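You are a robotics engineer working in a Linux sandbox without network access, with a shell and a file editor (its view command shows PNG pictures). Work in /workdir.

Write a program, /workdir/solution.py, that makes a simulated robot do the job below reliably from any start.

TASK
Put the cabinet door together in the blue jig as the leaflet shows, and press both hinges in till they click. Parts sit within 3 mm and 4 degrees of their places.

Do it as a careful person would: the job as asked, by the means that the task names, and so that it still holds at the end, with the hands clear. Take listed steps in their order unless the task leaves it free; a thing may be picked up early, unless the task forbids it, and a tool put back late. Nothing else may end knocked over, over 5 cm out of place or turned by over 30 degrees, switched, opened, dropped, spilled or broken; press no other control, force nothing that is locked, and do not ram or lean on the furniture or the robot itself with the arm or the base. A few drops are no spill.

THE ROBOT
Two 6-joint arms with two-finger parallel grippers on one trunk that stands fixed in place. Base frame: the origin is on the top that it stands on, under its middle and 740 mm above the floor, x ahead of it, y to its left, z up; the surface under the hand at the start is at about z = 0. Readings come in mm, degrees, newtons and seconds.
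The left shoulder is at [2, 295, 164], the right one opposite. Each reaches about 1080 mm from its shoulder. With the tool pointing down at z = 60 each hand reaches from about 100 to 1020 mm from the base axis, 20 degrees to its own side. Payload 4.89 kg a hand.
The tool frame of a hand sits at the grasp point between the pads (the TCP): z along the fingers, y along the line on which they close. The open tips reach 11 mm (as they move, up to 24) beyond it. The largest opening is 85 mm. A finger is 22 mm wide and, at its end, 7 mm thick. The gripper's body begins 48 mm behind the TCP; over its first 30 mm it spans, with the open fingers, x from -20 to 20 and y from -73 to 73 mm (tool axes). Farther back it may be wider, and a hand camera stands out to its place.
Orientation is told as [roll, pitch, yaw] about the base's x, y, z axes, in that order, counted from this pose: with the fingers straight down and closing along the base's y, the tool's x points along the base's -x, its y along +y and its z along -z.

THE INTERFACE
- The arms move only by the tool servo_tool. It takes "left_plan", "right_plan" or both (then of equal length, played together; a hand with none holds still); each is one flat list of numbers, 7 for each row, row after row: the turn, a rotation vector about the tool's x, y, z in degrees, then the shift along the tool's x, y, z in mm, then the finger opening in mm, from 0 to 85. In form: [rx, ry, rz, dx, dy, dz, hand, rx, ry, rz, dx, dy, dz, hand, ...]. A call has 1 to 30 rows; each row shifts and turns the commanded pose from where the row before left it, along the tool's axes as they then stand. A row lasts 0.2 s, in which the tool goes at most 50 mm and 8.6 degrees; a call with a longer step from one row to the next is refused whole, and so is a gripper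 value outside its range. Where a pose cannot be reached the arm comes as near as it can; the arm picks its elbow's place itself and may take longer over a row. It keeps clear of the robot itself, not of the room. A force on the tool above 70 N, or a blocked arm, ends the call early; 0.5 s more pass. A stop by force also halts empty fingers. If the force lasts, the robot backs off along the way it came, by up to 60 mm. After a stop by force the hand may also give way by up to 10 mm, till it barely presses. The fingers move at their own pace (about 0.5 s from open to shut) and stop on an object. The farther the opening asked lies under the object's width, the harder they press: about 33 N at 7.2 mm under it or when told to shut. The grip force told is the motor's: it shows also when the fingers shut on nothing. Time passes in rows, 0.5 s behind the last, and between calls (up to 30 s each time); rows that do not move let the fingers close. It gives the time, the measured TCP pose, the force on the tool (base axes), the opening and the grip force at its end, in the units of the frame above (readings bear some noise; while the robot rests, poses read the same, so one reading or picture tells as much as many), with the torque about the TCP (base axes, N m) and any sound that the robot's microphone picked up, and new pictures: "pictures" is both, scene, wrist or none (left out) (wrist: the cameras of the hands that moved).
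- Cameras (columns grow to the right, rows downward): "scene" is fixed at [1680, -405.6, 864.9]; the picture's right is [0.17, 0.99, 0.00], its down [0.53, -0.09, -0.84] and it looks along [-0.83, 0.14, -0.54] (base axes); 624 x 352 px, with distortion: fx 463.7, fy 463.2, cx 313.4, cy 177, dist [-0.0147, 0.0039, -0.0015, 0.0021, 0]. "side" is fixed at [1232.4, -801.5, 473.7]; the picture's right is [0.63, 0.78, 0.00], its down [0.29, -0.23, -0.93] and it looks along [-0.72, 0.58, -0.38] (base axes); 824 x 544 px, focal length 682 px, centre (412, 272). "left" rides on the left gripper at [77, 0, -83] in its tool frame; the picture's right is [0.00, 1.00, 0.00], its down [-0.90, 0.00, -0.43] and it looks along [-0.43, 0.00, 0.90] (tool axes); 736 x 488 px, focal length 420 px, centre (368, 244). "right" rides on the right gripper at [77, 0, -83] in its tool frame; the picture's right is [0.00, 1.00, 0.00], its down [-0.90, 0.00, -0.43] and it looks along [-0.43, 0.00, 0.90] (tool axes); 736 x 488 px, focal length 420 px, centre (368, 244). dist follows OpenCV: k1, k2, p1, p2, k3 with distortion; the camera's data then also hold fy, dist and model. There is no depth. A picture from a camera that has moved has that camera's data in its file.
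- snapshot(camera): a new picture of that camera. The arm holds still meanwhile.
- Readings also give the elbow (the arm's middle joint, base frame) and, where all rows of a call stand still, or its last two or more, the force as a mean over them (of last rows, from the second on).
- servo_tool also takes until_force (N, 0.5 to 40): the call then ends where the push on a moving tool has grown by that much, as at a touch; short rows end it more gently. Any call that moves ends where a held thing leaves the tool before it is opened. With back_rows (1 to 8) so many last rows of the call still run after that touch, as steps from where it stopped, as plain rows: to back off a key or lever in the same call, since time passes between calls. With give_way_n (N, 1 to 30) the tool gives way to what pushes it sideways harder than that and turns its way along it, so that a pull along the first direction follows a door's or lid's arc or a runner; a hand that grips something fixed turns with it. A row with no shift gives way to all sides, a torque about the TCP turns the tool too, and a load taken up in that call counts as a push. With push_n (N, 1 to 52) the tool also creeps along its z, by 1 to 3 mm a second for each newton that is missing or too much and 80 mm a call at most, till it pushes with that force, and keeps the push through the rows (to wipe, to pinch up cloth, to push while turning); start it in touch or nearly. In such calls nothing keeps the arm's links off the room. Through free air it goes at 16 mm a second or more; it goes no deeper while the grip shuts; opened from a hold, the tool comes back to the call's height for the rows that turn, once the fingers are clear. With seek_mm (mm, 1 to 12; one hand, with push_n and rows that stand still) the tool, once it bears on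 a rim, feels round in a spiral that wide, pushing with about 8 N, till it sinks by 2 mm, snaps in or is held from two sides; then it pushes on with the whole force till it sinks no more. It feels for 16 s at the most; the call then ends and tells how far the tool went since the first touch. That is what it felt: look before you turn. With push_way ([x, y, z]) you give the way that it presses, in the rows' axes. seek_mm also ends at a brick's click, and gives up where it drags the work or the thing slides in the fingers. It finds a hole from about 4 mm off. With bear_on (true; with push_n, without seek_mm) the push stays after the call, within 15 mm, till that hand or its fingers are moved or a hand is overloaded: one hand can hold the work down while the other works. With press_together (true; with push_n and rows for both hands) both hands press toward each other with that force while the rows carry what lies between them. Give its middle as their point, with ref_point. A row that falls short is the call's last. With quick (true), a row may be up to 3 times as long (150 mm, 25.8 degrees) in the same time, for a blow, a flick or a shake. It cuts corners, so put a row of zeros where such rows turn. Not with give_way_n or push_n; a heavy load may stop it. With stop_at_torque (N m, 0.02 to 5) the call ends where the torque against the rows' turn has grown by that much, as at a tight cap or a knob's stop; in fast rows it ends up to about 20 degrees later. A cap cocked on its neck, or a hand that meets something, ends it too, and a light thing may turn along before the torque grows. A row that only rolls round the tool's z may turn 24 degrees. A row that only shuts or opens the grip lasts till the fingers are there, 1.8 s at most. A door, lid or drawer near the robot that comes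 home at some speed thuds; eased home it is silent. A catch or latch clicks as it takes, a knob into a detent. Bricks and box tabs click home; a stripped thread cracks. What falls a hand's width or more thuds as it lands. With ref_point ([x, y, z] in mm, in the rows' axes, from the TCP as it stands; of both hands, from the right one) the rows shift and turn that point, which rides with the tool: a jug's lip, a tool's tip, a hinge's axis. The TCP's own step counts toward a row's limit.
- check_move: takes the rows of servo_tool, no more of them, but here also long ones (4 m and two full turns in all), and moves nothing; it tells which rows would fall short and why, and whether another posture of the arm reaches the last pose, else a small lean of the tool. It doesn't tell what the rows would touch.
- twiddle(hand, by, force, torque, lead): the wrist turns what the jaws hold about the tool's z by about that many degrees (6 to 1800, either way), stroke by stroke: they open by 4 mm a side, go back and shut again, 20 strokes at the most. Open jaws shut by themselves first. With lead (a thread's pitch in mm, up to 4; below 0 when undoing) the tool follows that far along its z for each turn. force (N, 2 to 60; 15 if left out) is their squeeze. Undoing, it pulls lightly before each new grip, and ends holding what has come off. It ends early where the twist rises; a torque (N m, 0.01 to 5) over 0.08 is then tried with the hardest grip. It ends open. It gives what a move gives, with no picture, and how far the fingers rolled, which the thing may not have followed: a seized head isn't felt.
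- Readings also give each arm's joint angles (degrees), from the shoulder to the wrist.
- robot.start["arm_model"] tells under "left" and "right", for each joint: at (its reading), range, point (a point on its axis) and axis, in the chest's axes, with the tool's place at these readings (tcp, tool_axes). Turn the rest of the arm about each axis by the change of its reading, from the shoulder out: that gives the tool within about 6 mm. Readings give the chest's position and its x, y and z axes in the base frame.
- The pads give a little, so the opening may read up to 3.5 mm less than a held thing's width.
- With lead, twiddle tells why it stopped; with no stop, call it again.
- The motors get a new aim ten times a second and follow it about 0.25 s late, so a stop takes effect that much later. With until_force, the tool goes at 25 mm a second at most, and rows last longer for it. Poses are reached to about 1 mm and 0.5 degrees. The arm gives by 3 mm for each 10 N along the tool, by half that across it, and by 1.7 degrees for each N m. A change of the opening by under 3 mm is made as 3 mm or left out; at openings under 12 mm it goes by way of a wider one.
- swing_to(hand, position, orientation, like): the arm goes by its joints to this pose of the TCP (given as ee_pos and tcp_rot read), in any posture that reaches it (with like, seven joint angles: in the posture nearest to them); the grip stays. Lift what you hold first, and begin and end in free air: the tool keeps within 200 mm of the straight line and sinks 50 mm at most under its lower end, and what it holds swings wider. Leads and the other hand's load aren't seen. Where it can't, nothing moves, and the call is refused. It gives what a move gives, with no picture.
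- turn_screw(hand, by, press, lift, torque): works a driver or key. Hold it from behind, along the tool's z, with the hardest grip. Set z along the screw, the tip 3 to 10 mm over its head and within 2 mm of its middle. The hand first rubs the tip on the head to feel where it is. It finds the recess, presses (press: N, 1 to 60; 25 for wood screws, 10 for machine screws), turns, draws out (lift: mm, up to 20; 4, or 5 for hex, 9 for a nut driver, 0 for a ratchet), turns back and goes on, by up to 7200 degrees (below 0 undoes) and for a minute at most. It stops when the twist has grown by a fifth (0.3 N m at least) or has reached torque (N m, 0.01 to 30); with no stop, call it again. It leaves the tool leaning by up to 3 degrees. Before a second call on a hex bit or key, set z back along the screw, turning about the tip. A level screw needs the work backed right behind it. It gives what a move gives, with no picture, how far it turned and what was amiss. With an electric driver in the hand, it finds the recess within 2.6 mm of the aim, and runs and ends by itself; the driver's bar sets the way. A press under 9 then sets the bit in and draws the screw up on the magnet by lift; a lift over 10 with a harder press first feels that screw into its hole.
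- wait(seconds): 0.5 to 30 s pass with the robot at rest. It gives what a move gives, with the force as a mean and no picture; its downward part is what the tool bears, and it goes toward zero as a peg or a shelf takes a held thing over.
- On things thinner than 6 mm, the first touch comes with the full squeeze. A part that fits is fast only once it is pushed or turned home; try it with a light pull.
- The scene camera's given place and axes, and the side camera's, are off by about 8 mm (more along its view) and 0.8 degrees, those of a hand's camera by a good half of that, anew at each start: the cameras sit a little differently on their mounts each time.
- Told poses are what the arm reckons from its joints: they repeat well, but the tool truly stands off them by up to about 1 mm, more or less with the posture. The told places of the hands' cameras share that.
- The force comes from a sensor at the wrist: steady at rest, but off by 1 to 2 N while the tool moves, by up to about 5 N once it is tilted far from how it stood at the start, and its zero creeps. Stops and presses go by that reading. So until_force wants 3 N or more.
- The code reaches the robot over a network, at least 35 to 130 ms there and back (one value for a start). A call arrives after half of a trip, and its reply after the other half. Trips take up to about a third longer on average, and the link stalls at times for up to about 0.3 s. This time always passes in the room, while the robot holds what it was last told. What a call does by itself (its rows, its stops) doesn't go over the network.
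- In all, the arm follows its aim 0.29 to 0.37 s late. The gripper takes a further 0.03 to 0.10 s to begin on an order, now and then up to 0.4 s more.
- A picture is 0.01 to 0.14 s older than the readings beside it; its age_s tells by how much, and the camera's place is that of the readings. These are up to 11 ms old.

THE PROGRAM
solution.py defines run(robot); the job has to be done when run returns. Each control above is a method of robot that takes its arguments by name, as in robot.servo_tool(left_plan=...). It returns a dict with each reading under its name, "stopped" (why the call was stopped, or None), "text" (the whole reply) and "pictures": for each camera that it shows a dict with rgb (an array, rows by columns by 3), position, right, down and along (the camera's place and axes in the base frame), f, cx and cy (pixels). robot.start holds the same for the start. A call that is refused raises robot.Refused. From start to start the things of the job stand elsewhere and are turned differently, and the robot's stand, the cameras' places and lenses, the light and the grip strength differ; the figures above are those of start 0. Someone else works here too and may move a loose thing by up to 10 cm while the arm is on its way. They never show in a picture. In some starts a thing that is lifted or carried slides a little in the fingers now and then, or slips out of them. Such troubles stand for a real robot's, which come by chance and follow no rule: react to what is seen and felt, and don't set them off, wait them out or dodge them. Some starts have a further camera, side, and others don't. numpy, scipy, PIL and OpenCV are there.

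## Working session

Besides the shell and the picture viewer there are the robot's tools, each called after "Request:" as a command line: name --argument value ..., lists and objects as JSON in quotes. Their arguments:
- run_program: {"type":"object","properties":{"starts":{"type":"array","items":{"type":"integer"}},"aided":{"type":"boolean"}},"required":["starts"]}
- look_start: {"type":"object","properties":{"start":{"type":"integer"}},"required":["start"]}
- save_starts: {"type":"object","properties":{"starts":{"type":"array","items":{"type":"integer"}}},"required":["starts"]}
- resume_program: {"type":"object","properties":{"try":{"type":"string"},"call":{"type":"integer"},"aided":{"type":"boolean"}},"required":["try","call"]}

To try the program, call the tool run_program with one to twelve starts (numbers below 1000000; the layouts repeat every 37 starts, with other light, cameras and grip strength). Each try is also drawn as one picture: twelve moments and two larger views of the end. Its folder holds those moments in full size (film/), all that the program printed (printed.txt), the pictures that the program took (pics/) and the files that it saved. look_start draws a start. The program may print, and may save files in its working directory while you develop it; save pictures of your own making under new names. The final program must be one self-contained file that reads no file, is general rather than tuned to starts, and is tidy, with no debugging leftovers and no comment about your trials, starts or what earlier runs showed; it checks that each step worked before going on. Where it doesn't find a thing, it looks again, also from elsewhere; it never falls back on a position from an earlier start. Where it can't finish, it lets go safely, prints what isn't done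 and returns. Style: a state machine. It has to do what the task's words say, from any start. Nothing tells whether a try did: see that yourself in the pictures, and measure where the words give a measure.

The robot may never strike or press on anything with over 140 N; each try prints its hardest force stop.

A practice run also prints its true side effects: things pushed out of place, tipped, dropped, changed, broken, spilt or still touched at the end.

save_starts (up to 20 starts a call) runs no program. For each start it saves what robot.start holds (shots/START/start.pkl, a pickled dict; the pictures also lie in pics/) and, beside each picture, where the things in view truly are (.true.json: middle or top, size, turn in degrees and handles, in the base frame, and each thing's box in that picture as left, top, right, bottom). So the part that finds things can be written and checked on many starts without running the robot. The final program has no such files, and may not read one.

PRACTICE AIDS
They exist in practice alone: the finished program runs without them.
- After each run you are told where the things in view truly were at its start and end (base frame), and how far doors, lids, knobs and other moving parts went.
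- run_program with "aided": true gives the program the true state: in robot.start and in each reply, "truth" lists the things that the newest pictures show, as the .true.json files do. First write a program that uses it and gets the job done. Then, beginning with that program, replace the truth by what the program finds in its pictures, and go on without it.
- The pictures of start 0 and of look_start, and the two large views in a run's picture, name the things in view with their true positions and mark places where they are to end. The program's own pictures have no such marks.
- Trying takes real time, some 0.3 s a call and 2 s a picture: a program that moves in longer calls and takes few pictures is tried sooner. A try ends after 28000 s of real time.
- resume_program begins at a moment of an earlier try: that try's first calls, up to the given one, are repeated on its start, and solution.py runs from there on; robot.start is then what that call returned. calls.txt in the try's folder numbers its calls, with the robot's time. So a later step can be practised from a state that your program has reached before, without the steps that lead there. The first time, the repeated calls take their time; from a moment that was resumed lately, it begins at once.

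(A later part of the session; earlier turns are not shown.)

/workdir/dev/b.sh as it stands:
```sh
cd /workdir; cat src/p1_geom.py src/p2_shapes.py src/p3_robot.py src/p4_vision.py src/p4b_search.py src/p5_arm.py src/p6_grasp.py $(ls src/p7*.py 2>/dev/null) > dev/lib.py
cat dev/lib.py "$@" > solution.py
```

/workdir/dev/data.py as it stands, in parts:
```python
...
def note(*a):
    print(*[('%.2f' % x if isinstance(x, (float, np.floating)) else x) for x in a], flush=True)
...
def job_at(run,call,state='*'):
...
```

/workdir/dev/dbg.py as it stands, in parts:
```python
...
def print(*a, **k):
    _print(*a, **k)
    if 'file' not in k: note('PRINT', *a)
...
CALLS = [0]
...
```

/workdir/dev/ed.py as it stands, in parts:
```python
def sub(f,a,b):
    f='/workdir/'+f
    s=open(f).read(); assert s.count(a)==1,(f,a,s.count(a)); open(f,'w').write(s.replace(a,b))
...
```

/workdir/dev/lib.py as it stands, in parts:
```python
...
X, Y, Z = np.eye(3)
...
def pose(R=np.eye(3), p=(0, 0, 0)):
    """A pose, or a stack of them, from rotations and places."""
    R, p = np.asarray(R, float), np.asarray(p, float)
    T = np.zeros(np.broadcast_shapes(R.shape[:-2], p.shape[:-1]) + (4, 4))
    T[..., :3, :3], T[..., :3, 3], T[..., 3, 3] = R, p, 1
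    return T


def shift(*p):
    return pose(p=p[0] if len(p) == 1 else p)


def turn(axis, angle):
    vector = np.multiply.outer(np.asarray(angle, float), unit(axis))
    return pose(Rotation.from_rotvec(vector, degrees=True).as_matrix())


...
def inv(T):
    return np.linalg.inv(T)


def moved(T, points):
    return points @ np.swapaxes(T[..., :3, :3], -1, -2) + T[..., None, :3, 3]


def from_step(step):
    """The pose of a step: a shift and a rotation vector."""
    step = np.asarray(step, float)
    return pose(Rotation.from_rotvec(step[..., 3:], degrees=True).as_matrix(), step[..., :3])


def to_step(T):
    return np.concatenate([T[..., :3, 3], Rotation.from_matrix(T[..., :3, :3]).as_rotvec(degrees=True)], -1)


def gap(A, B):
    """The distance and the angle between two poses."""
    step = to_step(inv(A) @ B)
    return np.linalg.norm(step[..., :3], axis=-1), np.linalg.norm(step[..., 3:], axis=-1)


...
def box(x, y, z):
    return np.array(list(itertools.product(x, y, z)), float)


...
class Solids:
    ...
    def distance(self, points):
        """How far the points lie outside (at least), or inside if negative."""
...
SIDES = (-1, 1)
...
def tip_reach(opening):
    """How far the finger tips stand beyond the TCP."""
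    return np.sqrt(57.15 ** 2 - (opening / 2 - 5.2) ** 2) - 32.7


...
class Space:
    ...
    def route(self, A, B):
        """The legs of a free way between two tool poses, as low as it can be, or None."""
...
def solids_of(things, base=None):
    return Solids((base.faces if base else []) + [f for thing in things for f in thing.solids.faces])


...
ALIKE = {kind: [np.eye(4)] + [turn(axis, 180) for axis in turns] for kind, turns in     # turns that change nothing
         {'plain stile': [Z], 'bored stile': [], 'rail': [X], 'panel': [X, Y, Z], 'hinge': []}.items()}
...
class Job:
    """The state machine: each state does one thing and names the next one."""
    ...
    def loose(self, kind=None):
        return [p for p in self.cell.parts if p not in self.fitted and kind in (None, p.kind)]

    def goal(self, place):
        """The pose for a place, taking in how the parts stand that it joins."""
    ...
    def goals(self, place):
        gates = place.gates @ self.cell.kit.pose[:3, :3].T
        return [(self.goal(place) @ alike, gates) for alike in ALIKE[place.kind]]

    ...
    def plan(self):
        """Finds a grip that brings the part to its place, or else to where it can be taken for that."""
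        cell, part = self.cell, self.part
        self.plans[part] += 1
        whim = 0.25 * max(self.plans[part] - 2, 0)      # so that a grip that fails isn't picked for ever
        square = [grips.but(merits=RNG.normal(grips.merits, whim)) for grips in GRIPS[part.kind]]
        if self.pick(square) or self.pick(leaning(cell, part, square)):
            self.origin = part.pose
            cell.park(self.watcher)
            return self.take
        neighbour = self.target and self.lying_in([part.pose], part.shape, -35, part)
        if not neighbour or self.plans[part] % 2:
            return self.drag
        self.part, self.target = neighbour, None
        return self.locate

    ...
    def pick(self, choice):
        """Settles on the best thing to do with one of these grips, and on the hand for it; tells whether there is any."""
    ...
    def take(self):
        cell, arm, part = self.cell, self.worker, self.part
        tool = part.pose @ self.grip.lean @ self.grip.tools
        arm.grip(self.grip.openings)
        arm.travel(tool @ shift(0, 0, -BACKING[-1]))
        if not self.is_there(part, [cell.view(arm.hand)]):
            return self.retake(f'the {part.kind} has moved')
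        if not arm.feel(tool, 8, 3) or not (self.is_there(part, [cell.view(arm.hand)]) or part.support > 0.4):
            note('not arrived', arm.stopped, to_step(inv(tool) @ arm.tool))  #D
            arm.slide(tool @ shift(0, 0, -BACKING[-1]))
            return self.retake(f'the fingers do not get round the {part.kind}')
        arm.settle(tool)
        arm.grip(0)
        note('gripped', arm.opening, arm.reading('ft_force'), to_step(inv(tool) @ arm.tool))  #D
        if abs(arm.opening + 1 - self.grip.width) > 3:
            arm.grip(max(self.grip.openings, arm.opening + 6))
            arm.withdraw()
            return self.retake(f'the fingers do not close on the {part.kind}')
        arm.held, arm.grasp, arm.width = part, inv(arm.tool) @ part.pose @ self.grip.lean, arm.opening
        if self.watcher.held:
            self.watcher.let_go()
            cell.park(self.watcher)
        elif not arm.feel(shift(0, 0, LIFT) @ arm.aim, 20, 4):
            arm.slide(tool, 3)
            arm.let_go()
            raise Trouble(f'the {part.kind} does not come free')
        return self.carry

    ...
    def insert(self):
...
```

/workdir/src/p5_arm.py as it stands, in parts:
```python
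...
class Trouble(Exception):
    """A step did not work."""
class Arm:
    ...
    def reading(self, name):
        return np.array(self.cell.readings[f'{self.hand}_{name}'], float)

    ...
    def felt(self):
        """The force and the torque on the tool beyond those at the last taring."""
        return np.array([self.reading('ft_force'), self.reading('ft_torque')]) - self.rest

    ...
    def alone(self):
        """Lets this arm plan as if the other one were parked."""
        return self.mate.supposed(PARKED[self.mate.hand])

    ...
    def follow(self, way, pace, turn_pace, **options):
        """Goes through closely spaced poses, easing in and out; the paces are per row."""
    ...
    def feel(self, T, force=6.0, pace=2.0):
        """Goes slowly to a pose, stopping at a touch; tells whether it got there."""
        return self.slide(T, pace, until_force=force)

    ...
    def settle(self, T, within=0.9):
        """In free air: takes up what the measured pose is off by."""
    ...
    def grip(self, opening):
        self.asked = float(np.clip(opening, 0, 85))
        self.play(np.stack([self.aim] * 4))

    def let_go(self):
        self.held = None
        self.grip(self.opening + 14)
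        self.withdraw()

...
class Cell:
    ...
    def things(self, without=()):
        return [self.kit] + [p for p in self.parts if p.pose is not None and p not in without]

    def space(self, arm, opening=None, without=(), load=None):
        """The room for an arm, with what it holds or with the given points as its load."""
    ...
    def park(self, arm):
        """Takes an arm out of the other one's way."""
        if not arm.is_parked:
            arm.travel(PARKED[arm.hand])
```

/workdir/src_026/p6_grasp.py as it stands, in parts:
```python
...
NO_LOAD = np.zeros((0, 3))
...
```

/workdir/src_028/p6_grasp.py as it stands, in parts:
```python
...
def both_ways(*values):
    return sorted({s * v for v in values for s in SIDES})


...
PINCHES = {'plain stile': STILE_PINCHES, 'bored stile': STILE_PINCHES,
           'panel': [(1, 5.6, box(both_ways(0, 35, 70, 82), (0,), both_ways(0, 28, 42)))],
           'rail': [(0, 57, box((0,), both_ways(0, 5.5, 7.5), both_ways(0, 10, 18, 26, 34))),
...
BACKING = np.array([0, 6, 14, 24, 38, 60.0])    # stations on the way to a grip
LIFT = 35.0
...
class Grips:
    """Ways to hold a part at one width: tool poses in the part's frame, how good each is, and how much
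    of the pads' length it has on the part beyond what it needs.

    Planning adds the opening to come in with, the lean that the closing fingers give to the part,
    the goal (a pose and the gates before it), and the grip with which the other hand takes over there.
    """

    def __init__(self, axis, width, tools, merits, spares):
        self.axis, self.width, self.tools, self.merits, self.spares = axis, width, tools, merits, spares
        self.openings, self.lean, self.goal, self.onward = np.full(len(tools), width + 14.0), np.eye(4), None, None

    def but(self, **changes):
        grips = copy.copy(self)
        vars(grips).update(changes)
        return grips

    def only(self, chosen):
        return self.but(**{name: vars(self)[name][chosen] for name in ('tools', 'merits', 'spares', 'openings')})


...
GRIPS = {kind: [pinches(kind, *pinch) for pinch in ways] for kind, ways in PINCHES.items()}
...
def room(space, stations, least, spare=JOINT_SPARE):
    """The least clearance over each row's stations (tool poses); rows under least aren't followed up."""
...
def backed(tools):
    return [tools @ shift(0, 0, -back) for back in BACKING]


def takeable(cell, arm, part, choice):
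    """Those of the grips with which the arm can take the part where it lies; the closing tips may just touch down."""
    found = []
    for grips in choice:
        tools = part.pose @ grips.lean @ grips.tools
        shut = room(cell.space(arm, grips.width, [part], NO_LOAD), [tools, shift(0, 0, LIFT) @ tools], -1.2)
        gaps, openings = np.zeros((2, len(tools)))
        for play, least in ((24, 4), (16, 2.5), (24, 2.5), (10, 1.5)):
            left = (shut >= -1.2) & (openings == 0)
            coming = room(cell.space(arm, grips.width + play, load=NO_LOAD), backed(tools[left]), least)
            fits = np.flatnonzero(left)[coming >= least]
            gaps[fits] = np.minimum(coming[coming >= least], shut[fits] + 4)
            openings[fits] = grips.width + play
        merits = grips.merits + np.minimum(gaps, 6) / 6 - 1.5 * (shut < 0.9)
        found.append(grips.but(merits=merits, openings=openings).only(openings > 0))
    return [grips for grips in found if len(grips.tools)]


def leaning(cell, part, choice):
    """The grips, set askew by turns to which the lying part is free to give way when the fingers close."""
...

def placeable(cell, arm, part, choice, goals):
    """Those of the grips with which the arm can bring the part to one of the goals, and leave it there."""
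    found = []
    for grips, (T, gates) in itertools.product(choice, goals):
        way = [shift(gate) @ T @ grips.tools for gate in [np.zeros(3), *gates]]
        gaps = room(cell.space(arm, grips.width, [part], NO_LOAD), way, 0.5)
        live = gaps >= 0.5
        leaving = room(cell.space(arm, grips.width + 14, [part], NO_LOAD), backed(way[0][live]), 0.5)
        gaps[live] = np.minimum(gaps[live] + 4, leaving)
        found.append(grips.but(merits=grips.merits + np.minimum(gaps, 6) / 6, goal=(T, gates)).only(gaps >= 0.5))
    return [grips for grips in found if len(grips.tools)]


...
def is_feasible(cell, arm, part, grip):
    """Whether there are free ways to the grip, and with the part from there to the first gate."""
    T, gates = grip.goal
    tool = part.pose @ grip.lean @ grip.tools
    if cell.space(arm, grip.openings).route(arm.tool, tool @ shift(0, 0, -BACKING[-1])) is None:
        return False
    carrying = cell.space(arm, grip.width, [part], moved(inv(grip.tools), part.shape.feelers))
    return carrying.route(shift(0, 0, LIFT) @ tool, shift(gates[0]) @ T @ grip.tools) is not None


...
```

View /workdir/runs/028_start9/film.png

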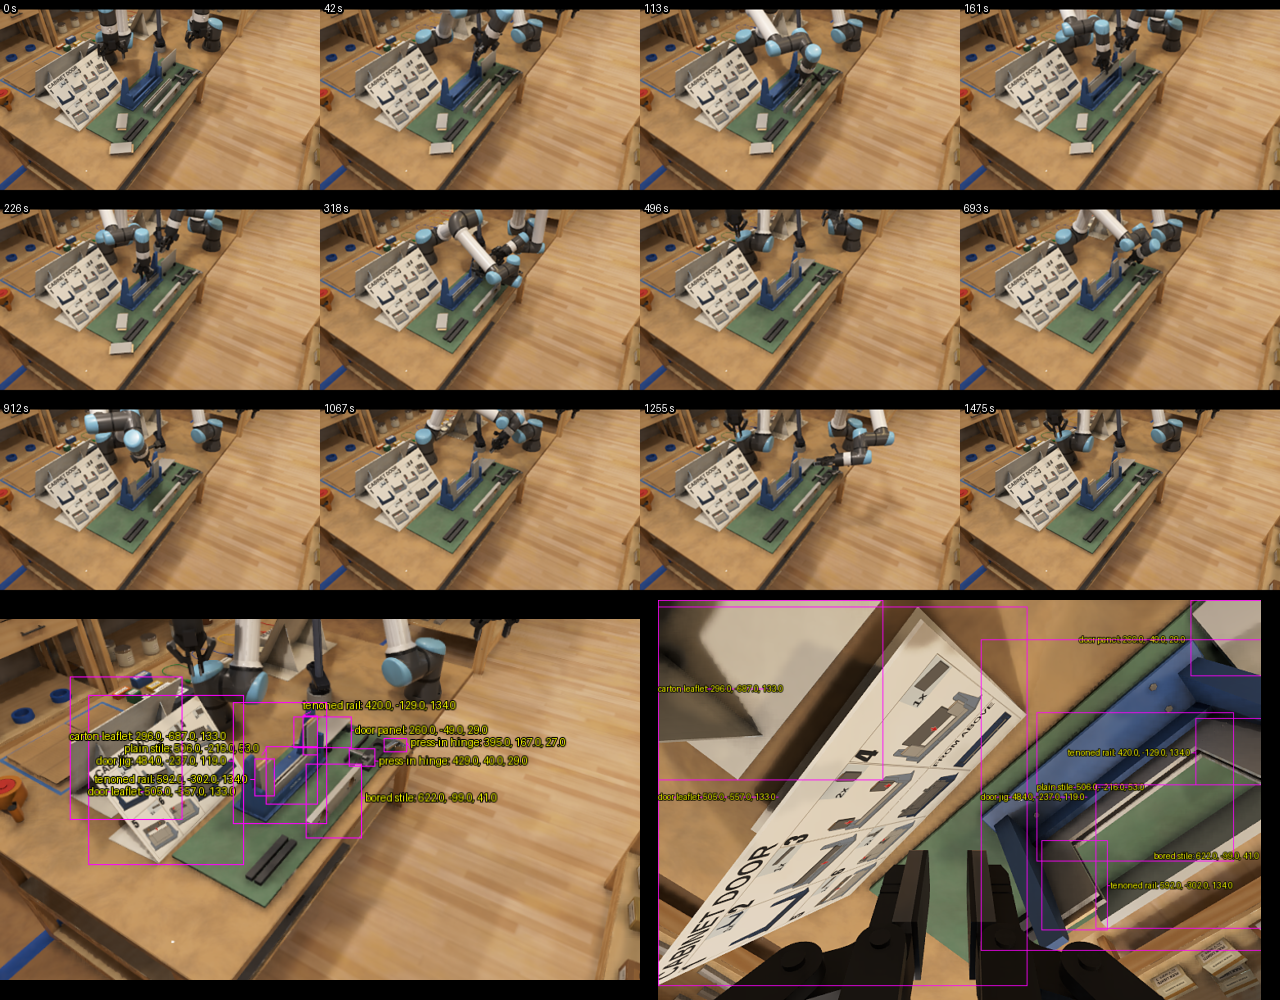

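View /workdir/runs/028_start9/d18_locate.jpg

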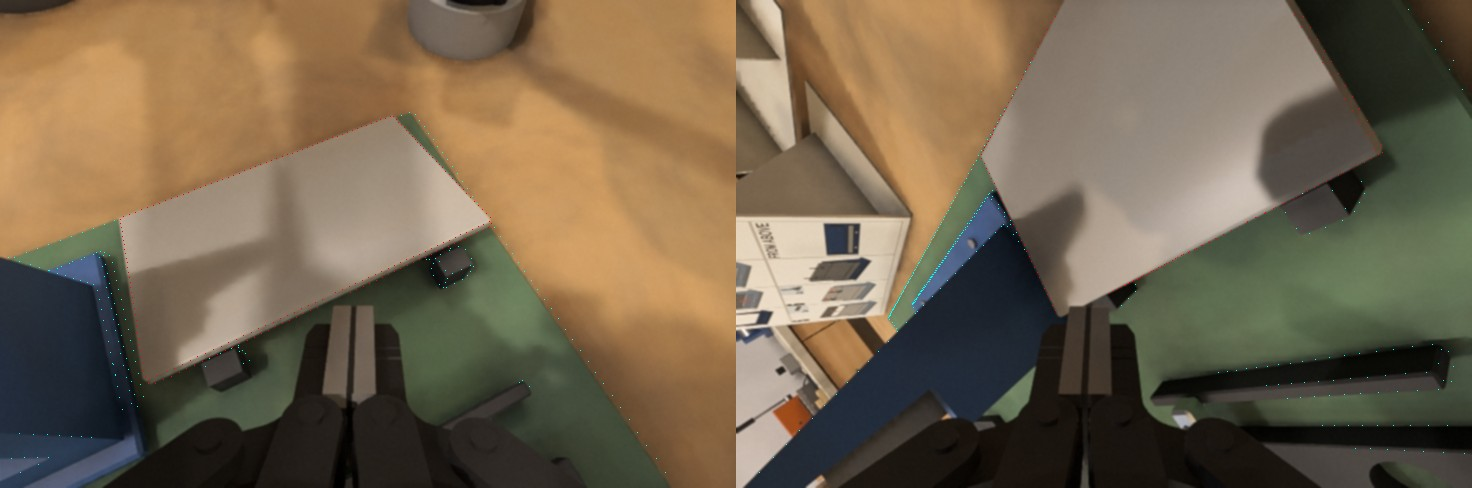

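```bash
cd /workdir/dev && cat slips.py; python slips.py 22 2>&1 | tail -60
```

```text
import re,glob,sys,collections
rows=[]
for f in sorted(glob.glob('/workdir/runs/0[2-9][0-9]_*/log.txt')):
    if int(f.split('/')[3][:3])<int(sys.argv[1]): continue
    kind=plan=None;t0=None;cur=None
    for l in open(f):
        if l.startswith('   ') and ' x [' in l and ' sup ' in l: kind=l.strip().split(' [')[0]
        if l.startswith('plan '): plan=(kind,re.sub(r'\s+',' ',l)[5:].split('] [')[0:2],l.rstrip().split('] [')[-1])
        if l.startswith('STATE'): t=float(l.split()[2]);st=l.split()[1]
        if l.startswith('gripped'): cur=[f.split('/')[3],plan,l.split()[1],'',t];rows.append(cur)
        if l.startswith('measured') and cur and not cur[3]:
            v=[float(x) for x in l.split('[')[1].split(']')[0].split()]
            if max(map(abs,v[:3]))>3.5: cur[3]='slid %s'%v
        if 'PRINT' in l and 'slipped' in l and cur: cur[3]='SLIP '+st
for r in rows:
    if r[3] or float(r[2])<3: print(r[0],r[1],r[2],r[3])
print(len(rows))
print(collections.Counter((r[1][0],r[1][1][0].split('[')[1].replace('-','')) for r in rows if r[1] and r[1][0]=='rail').most_common(12))
024_start14 ('rail', ['right line_up 3.45 81.00 [ 0. 19.48 -10. ', ' 0. -1. 0.'], '121.5   40.09 134.   180.     0.     0.  ]') 56.80 SLIP carry
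024_start14 ('panel', ['right line_up 4.57 29.60 [-0. 0. 24.4', ' 0. 0. -1.'], ' -0.26  40.11 133.    -0.    -0.     0.05]') 6.00 slid [-0.13, 0.05, -5.48, -0.0, 0.01, 0.01]
024_start14 ('hinge', ['left hand_over 4.71 25.80 [14.44 0. 19.31', ' 0.97 0. -0.26'], ' 114.43 -106.76  302.03   -3.21  -25.08  177.68]') 16.00 slid [5.52, -0.54, -9.76, 0.17, -12.63, 0.42]
024_start8 ('plain stile', ['right hand_over 5.28 73.00 [-25. 22.48 0. ', '-0. -1. 0.'], '262.36 -90.18 265.7   19.    19.98  96.39]') 18.80 slid [0.95, -0.97, -9.14, -0.18, -7.3, 0.04]
024_start8 ('rail', ['right line_up 3.30 81.00 [ 0. -24.98 10. ', '0. 1. 0.'], '121.5   39.77 134.    -0.     0.     0.  ]') 56.90 SLIP carry
024_start8 ('hinge', ['left line_up 2.84 39.80 [33.31 0. 29.06', '-0.26 0. -0.97'], '-83.96  29.73 222.56  69.45 -69.3   69.22]') 16.10 slid [-2.42, 0.2, -3.77, 0.63, 0.64, 0.73]
024_start9 ('rail', ['right line_up 2.52 81.00 [ 0. 16.87 19.74', ' 0. -0.87 -0.5 '], '-121.5    39.88  134.     -0.     -0.    180.  ]') 56.70 SLIP carry
024_start9 ('rail', ['right line_up 2.45 81.00 [ 0. -13.78 -13.78', '0. 0.71 0.71'], '-121.5    39.87  134.      0.    180.      0.  ]') 57.30 SLIP carry
026_start10 ('plain stile', ['right line_up 4.30 43.00 [-0. 0. 29.79', ' 0. 0. -1.'], '0. 0. 0.]') 18.70 slid [0.26, 0.06, -4.09, -0.28, -0.03, -0.01]
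026_start10 ('rail', ['right line_up 3.11 81.00 [ 0. 13.32 15.04', ' 0. -0.97 -0.26'], '0. 0. 0.]') 56.80 SLIP carry
026_start11 ('rail', ['right line_up 2.50 73.00 [ 0. -18.82 31.04', ' 0. 0.97 -0.26'], '0. 0. 8.]') 57.70 slid [0.59, 4.67, 0.58, 0.51, 0.23, -8.59]
026_start13 ('rail', ['right line_up 3.40 73.00 [ 0. 13.98 -10. ', ' 0. -1. 0.'], '0. 0. 0.]') 56.70 SLIP carry
026_start13 ('panel', ['right line_up 4.57 29.60 [-0. 0. 24.4', ' 0. 0. -1.'], '0. 0. 0.]') 6.10 slid [-0.59, -1.12, -40.67, -0.28, 0.37, 0.09]
026_start16 ('plain stile', ['right line_up 4.30 43.00 [-0. 0. 29.79', ' 0. 0. -1.'], '0. 0. 0.]') 18.90 SLIP take
026_start16 ('plain stile', ['right hand_over 5.86 67.00 [-25. -22.48 0. ', '0. 1. 0.'], '-8.  0.  0.]') 0.00 
026_start16 ('bored stile', ['right lay_down 11.82 43.00 [-0. 0. 24.29', ' 0. 0. -1.'], '-8.  0.  0.]') 18.90 SLIP carry
026_start16 ('plain stile', ['right hand_over 6.23 67.00 [ 25. -24.98 0. ', '0. 1. 0.'], '8. 0. 0.]') 0.00 
026_start16 ('plain stile', ['right hand_over 7.48 67.00 [25. 24.98 0. ', '-0. -1. 0.'], '0. 0. 0.]') 18.90 slid [-2.1, -0.89, -4.01, -0.17, 2.67, -0.09]
026_start16 ('rail', ['right line_up 2.52 81.00 [ 0. 16.87 19.74', ' 0. -0.87 -0.5 '], '0. 0. 0.]') 57.40 slid [0.79, -0.12, -5.29, 2.03, 0.01, -0.58]
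026_start20 ('panel', ['right line_up 4.57 29.60 [-0. 0. 24.4', ' 0. 0. -1.'], '0. 0. 0.]') 5.90 SLIP carry
026_start22 ('plain stile', ['right line_up 4.30 43.00 [-0. 0. 29.79', ' 0. 0. -1.'], '0. 0. 0.]') 18.80 slid [-0.87, -0.8, -19.63, -0.47, 0.15, -0.01]
026_start22 ('hinge', ['right line_up 2.18 39.80 [39.19 0. 26.62', '-0.5 0. -0.87'], '0. 0. 0.]') 15.90 slid [1.72, 0.91, -6.69, 0.23, -4.4, 0.04]
026_start9 ('plain stile', ['right line_up 4.30 43.00 [-0. 0. 29.79', ' 0. 0. -1.'], '0. 0. 0.]') 18.90 SLIP take
026_start9 ('plain stile', ['right hand_over 5.48 81.00 [-25. -24.98 0. ', '0. 1. 0.'], '0. 0. 0.]') 0.00 
026_start9 ('plain stile', ['right hand_over 6.24 81.00 [-25. -22.48 0. ', '0. 1. 0.'], '0. 0. 0.]') 56.70 SLIP carry
028_start13 ('plain stile', ['right line_up 4.30 43.00 [-0. 0. 29.79', ' 0. 0. -1.'], '0. 0. 0.]') 18.90 slid [0.08, -0.34, -4.6, 0.02, -0.39, -0.05]
028_start13 ('rail', ['right line_up 3.73 81.00 [ 0. 13.98 -10. ', ' 0. -1. 0.'], '0. 0. 0.]') 56.70 SLIP carry
028_start13 ('hinge', ['right line_up 2.01 39.80 [50.19 0. 26.62', '-0.5 0. -0.87'], '0. 0. 0.]') 16.00 SLIP take
028_start13 ('hinge', ['left line_up 2.55 31.80 [33.31 0. 29.06', '-0.26 0. -0.97'], '0. 0. 0.]') 16.00 slid [-6.91, 0.47, 2.28, -0.6, 5.15, 0.16]
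028_start16 ('hinge', ['right line_up 2.65 39.80 [20.69 0. 29.06', ' 0.26 0. -0.97'], '0. 0. 0.]') 15.90 slid [7.51, 0.02, -11.61, -0.28, -2.14, -0.16]
028_start23 ('plain stile', ['right line_up 4.30 43.00 [-0. 0. 29.79', ' 0. 0. -1.'], '0. 0. 0.]') 18.80 SLIP carry
028_start26 ('plain stile', ['right line_up 4.30 43.00 [-0. 0. 29.79', ' 0. 0. -1.'], '0. 0. 0.]') 18.70 slid [-0.85, -0.85, -4.86, -0.13, -0.18, -0.35]
028_start26 ('rail', ['right line_up 2.52 81.00 [ 0. -16.87 -19.74', '0. 0.87 0.5 '], '0. 0. 0.]') 57.20 SLIP carry
028_start26 ('rail', ['right line_up 2.13 81.00 [ 0. -13.78 -13.78', '0. 0.71 0.71'], '0. 0. 0.]') 57.20 slid [-0.05, -0.79, 15.48, 1.46, 0.26, -0.32]
028_start37 ('hinge', ['left line_up 1.63 39.80 [33.19 0. 26.62', '-0.5 0. -0.87'], '0. 0. 0.]') 16.10 SLIP carry
028_start43 ('plain stile', ['right line_up 4.30 43.00 [-0. 0. 29.79', ' 0. 0. -1.'], '0. 0. 0.]') 18.90 SLIP carry
028_start43 ('plain stile', ['right hand_over 3.64 81.00 [25. 13.98 0. ', '-0. -1. 0.'], '0. 0. 0.]') 18.90 slid [-0.34, 0.04, -3.98, 0.24, 1.89, 0.06]
028_start49 ('panel', ['right line_up 4.57 29.60 [-0. 0. 24.4', ' 0. 0. -1.'], '0. 0. 0.]') 5.90 slid [-1.3, 0.41, -9.04, 0.09, 0.0, 0.13]
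028_start9 ('rail', ['right line_up 2.52 81.00 [ 0. 16.87 19.74', ' 0. -0.87 -0.5 '], '0. 0. 0.]') 56.70 slid [-0.17, 0.29, -5.44, 11.32, 0.4, 0.6]
028_start9 ('panel', ['right line_up 4.57 29.60 [-0. 0. 24.4', ' 0. 0. -1.'], '0. 0. 0.]') 6.00 SLIP carry
290
[(('rail', ' 0. 16.87 19.74'), 19), (('rail', ' 0. 13.98 10. '), 11), (('rail', '8. 0. 36.29'), 9), (('rail', ' 0. 24.98 10. '), 8), (('rail', ' 0. 13.32 15.04'), 7), (('rail', ' 0. 13.78 23.78'), 4), (('rail', ' 0. 19.48 10. '), 3), (('rail', ' 0. 13.78 13.78'), 3), (('rail', ' 0. 13.98 18. '), 3), (('rail', ' 0. 18.82 15.04'), 2), (('rail', ' 0. 18.82 31.04'), 2), (('rail', ' 0. 13.98 0. '), 2)]
```

```bash
cd /workdir && cat > /tmp/e5.py <<'EOF'
import sys;sys.path.insert(0,'/workdir/dev')
from ed import *
G='src/p6_grasp.py'
sub(G,"box(both_ways(0, 35, 70, 82), (0,), both_ways(0, 28, 42))","box(both_ways(0, 35, 70, 82, 91), (0,), both_ways(0, 28, 42, 51))")
sub(G,'''    Planning adds the opening to come in with, the lean that the closing fingers give to the part,
    the goal (a pose and the gates before it), and the grip with which the other hand takes over there.
''','''    Planning adds the opening to come in with, the lean that the fingers give to the part, the shifts
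    by which they get there, the goal (a pose and the gates before it), and the grip with which the
    other hand takes over there.
''')
sub(G,'''        self.openings, self.lean, self.goal, self.onward = np.full(len(tools), width + 14.0), np.eye(4), None, None
''','''        self.openings, self.lean, self.shifts = np.full(len(tools), width + 14.0), np.eye(4), np.zeros((1, 3))
        self.goal = self.onward = None

    def way(self, part):
        """The tool poses from where the fingers get round the part to where they shut."""
        return [part.pose @ shift(aside) @ self.lean @ self.tools for aside in self.shifts]
''')
sub(G,'''        tools = part.pose @ grips.lean @ grips.tools
        shut = room(cell.space(arm, grips.width, [part], NO_LOAD), [tools, shift(0, 0, LIFT) @ tools], -1.2)
        gaps, openings = np.zeros((2, len(tools)))
''','''        way = grips.way(part)
        shut = room(cell.space(arm, grips.width, [part], NO_LOAD), [*way, shift(0, 0, LIFT) @ way[-1]], -1.2)
        gaps, openings = np.zeros((2, len(shut)))
''')
sub(G,"backed(tools[left]), least)","backed(way[0][left]), least)")
sub(G,'''def placeable(''','''def scooping(cell, part, grips):
    """The grips on a lying panel for which a finger goes under an edge first, and tips it up on the opposite one."""
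    up, corners, others = np.sign(part.pose[2, 1]) * Y, part.shape.corners, solids_of(cell.things([part]))
    found = []
    for out, angle in itertools.product((X, -X, Z, -Z), (10, 18, 26, 34)):
        pivot, edge = (corners[(corners @ (s * out - up)).argmax()] for s in SIDES)
        turns = shift(pivot) @ turn(np.cross(out, up), angle * np.array([0, 0, 0.33, 0.67, 1])) @ shift(-pivot)
        normal, arc = turns[-1, :3, :3] @ up, moved(turns, edge[None])[:, 0]
        arc[0] -= 3 * normal
        if others.distance(moved(shift(0, 0, 3) @ part.pose @ turns[2:], part.shape.skin)).min() > 0:
            tips = moved(grips.tools, tip_reach(grips.width) * Z[None])[:, 0]
            inward = (grips.tools[:, :3, 2] @ out < -0.6) & ((edge - tips) @ out < 34)
            found.append(grips.but(lean=shift(12 * normal) @ turns[-1], shifts=arc - arc[-1],
                                   merits=grips.merits - angle / 30).only(inward))
    return found


def placeable(''')
sub(G,'''    tool = part.pose @ grip.lean @ grip.tools
    if cell.space(arm, grip.openings).route(arm.tool, tool @ shift(0, 0, -BACKING[-1])) is None:''','''    way = grip.way(part)
    if cell.space(arm, grip.openings).route(arm.tool, backed(way[0])[-1]) is None:''')
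sub(G,"carrying.route(shift(0, 0, LIFT) @ tool,","carrying.route(shift(0, 0, LIFT) @ way[-1],")
sub(J,'''        if self.pick(square) or self.pick(leaning(cell, part, square)):''','''        if self.pick(square) or self.pick(askew(cell, part, square)):''')
sub(G,'''def placeable(''','''def askew(cell, part, choice):
    return scooping(cell, part, *choice) if part.kind == 'panel' and abs(part.pose[2, 1]) > 0.7 else leaning(cell, part, choice)


def placeable(''')
sub(J,'''        tool = part.pose @ self.grip.lean @ self.grip.tools
        arm.grip(self.grip.openings)''','''        tool, *way = self.grip.way(part)
        arm.grip(self.grip.openings)''')
sub(J,'''        arm.settle(tool)
        arm.grip(0)
        note('gripped\'''','''        arm.settle(tool)
        for tool in way:
            arm.feel(tool, 8, 3)
            note('scoop', arm.stopped, arm.reading('ft_force'))  #D
        arm.grip(0)
        note('gripped\'''')
EOF
python /tmp/e5.py && sh dev/b.sh dev/dbg.py && cd dev && cat > t21.py <<'EOF'
from data import *
S.CALLS=[0]
j=job_at('028_start9',261,'plan');c=j.cell;p=j.part;K=inv(c.kit.pose)
print(len(GRIPS['panel'][0].tools))
t=time.time()
for g in scooping(c,p,GRIPS['panel'][0]):
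    r=[]
    for a in c.arms.values():
        with a.alone(): r.append([(len(x.tools),x.merits.max().round(1)) for x in takeable(c,a,p,[g])])
    print(to_step(g.lean).round(0),len(g.tools),r)
print(time.time()-t)
print(j.plan().__name__,time.time()-t)
EOF
OMP_NUM_THREADS=1 python t21.py
```

```text
1456
[-4. 29.  0.  0.  0. 10.] 288 [[], []]
[-10.  43.   0.   0.   0.  18.] 288 [[], []]
[-17.  55.   0.   0.   0.  26.] 288 [[], []]
[-26.  66.   0.   0.   0.  34.] 288 [[], []]
[  4.  29.   0.   0.   0. -10.] 288 [[], []]
[ 10.  43.   0.   0.   0. -18.] 288 [[], []]
[ 17.  55.   0.   0.   0. -26.] 288 [[], []]
[ 26.  66.   0.   0.   0. -34.] 288 [[], []]
[  0.  22.  -4. -10.   0.   0.] 344 [[], []]
[  0.  30.  -8. -18.   0.   0.] 344 [[], []]
[  0.  37. -13. -26.   0.   0.] 344 [[], []]
[  0.  44. -19. -34.   0.   0.] 344 [[], []]
[ 0. 22.  4. 10.  0.  0.] 344 [[], []]
[ 0. 30.  8. 18.  0.  0.] 344 [[(6, np.float64(0.5))], [(6, np.float64(0.5))]]
[ 0. 37. 13. 26.  0.  0.] 344 [[], []]
[ 0. 44. 19. 34.  0.  0.] 344 [[(6, np.float64(0.5))], [(6, np.float64(0.5))]]
1.9567420482635498
plan right line_up 1.48 29.60 [  0.    0.  -75.4] [0. 0. 1.] [1. 0. 0.] [ -0.14  39.74 133.   180.    -0.29  -0.  ] [18.  0.  0.]
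take 3.8337960243225098
```

```bash
cd /workdir && python - <<'EOF'
import sys;sys.path.insert(0,'/workdir/dev')
from ed import *
sub('src/p6_grasp.py',"arc[0] -= 3 * normal","arc[0] -= 5.5 * normal")
EOF
sh dev/b.sh dev/dbg.py && cd dev && OMP_NUM_THREADS=1 python t21.py; cat t18.py; python t18.py 2>&1 | tail -30
```

```text
1456
[-4. 29.  0.  0.  0. 10.] 288 [[], []]
[-10.  43.   0.   0.   0.  18.] 288 [[], []]
[-17.  55.   0.   0.   0.  26.] 288 [[], []]
[-26.  66.   0.   0.   0.  34.] 288 [[], []]
[  4.  29.   0.   0.   0. -10.] 288 [[], []]
[ 10.  43.   0.   0.   0. -18.] 288 [[], []]
[ 17.  55.   0.   0.   0. -26.] 288 [[], []]
[ 26.  66.   0.   0.   0. -34.] 288 [[], []]
[  0.  22.  -4. -10.   0.   0.] 344 [[], []]
[  0.  30.  -8. -18.   0.   0.] 344 [[], []]
[  0.  37. -13. -26.   0.   0.] 344 [[], []]
[  0.  44. -19. -34.   0.   0.] 344 [[], []]
[ 0. 22.  4. 10.  0.  0.] 344 [[], []]
[ 0. 30.  8. 18.  0.  0.] 344 [[], []]
[ 0. 37. 13. 26.  0.  0.] 344 [[(31, np.float64(0.8))], [(24, np.float64(0.8))]]
[ 0. 44. 19. 34.  0.  0.] 344 [[(34, np.float64(0.7))], [(29, np.float64(0.7))]]
2.042606830596924
plan right line_up 1.83 29.60 [  0.    0.  -66.4] [0. 0. 1.] [1. 0. 0.] [ -0.14  39.74 133.   180.    -0.29  -0.  ] [26.  0.  0.]
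take 3.884748935699463
from data import *
for f in sorted(glob.glob('/workdir/runs/02[2-9]_*/log.txt')):
    L=open(f).read().split('\n');run=f.split('/')[3]
    for i,l in enumerate(L):
        if 'PRINT' in l and 'slipped' in l:
            call=int(L[i+1].split()[3])
            d=pickle.load(open(f'/workdir/runs/{run}/s{call:03d}_recover.pkl','rb'));K=inv(d['kit'])
            aim,_,_,grasp,_=d['arms'][d['worker']];T=K@aim@grasp
            nxt=[g for g in sorted(glob.glob(f'/workdir/runs/{run}/s*_choose.pkl')) if int(g.split('/')[-1][1:].split('_')[0])>call]
            P=nxt and pickle.load(open(nxt[0],'rb'))['parts'][d['part']]
            print(run,call,l[6:40],'from',(K@d['origin'])[:3,3].round(0),'at',T[:3,3].round(0),'->',P and ((K@P[1])[:3,3].round(0),(K@P[1])[2,:3]))
024_start14 140 carry: the rail slipped in the rig from [-321.   -9.   22.] at [-200.  -26.  143.] -> (array([-243.,  -16.,   22.]), array([-0.,  1.,  0.]))
024_start8 131 carry: the rail slipped in the rig from [-233. -158.   20.] at [-64. -56. 143.] -> (array([-97., -51.,  28.]), array([-0.01,  0.99, -0.12]))
024_start9 174 carry: the rail slipped in the rig from [-263.   86.   22.] at [-263.   86.  194.] -> (array([-264.,   84.,   23.]), array([-0.02, -1.  ,  0.01]))
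024_start9 215 carry: the rail slipped in the rig from [-264.   84.   22.] at [-244.   76.  296.] -> []
026_start10 111 carry: the rail slipped in the rig from [-404. -131.   21.] at [-404. -132.   58.] -> (array([-416., -128.,   21.]), array([-0.14,  0.98, -0.13]))
026_start13 129 carry: the rail slipped in the rig from [-304.   67.   20.] at [-305.   67.  205.] -> (array([-306.,   66.,   22.]), array([-0.01, -1.  , -0.  ]))
026_start16 38 take: the plain stile slipped in t from [  0. -58.  39.] at [  1. -57.  73.] -> (array([  1., -86.,  22.]), array([ 0.  , -1.  ,  0.01]))
026_start16 125 carry: the bored stile slipped in  from [ 96. -21.  40.] at [  -7. -130.  101.] -> (array([ 26., -91.,  60.]), array([ 0., -0.,  1.]))
026_start20 198 carry: the panel slipped in the ri from [295.  41.  73.] at [282.  40. 314.] -> (array([284.,  40.,  74.]), array([ 0., -0.,  1.]))
026_start9 39 take: the plain stile slipped in t from [ -0. -58.  41.] at [ -0. -58.  76.] -> (array([  1., -25.,  22.]), array([-0.  , -1.  ,  0.01]))
026_start9 107 carry: the plain stile slipped in  from [ 24. -51.  22.] at [ 209. -107.  263.] -> []
028_start13 194 carry: the rail slipped in the rig from [-306.   69.   22.] at [-305.   69.  292.] -> (array([-304.,   68.,   22.]), array([-0.01,  1.  ,  0.  ]))
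028_start13 535 take: the hinge slipped in the rig from [ 235. -109.   26.] at [ 235. -108.   61.] -> (array([239., -72.,  35.]), array([-0.28, -0.01,  0.96]))
028_start23 38 carry: the plain stile slipped in  from [  1. -57.  40.] at [ -1.  11. 289.] -> (array([50., 82., 55.]), array([-0.26,  0.94, -0.22]))
028_start26 149 carry: the rail slipped in the rig from [-220.   38.   27.] at [-219.   38.  202.] -> (array([-225.,   40.,   22.]), array([-0.01, -1.  ,  0.  ]))
028_start37 449 carry: the hinge slipped in the le from [ 236. -109.   27.] at [ 237. -108.  163.] -> (array([239., -71.,  34.]), array([-0.27, -0.08,  0.96]))
028_start43 34 carry: the plain stile slipped in  from [  0. -58.  39.] at [ -0.   8. 288.] -> (array([-21., -69.,  28.]), array([-0.05,  1.  , -0.  ]))
028_start9 223 carry: the panel slipped in the ri from [295.  41.  73.] at [296.  42. 322.] -> (array([292.,  96.,  30.]), array([ 0.  ,  0.97, -0.22]))
```

```bash
cd /workdir && cat > dev/drop.py <<'EOF'


class DropJob(Job):
    """drops the panel on its way, and stands it in its clips again"""
    drops, armed = 0, False
    def choose(self):
        cell = self.cell
        self.worker, self.setbacks = cell.arms['right'], 0
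        cell.park(self.watcher)
        if self.in_doubt:
            return self.survey
        self.part, self.target = self.loose('panel')[0], self.panel
        self.armed = gap(self.part.pose[None] @ np.array(ALIKE['panel']), self.goal(self.clips))[1].min() < 8 and abs(self.part.pose[2, 3] - 73.5) < 5
        if self.armed:
            self.plans.clear()
        if self.armed and (self.drops >= 3 or CALLS[0] > 230):
            return None
        return self.locate
    def options(self):
        if self.armed:
            yield self.panel, self.line_up, placeable, self.goals(self.panel)
        else:
            yield self.clips, self.line_up, placeable, self.goals(self.clips)
            yield self.clips, self.hand_over, passable, self.goals(self.clips)
    def release(self):
        Job.release(self)
        return self.choose
    def carry(self):
        if not self.armed:
            return Job.carry(self)
        arm, (T, gates) = self.worker, self.grip.goal
        rng = np.random.default_rng(int(abs(self.cell.kit.pose[0, 3]) * 1e4) + self.drops)
        way = arm.linkage.tool(np.vstack(self.cell.space(arm).route(arm.tool, shift(gates[0]) @ T @ inv(arm.grasp))))
        length = np.r_[0, np.cumsum(gap(way[:-1], way[1:])[0])]
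        n = np.searchsorted(length, rng.uniform(10, min(length[-1] - 20, 430)))
        tilt = from_step(rng.normal(size=6) * [2, 3, 0, 2.5, 2, 1])
        arm.follow(np.concatenate([way[1:n], [way[n] @ tilt]]), 28, 6)
        note('DROP', to_step(inv(self.cell.kit.pose) @ self.part.pose))
        self.drops += 1
        arm.held = self.part.pose = None
        arm.grip(25)
        raise Trouble('dropped on purpose')
    def finish(self):
        for arm in self.cell.arms.values():
            if arm.held:
                arm.let_go()
    def recover(self):
        self.fails = getattr(self, 'fails', 0) + 1
        if self.fails > self.drops + 1:
            return None
        return Job.recover(self)
def run(robot):
    DropJob(robot).run()
EOF
sh dev/b.sh dev/dbg.py dev/drop.py
```

```text
(no output)
```

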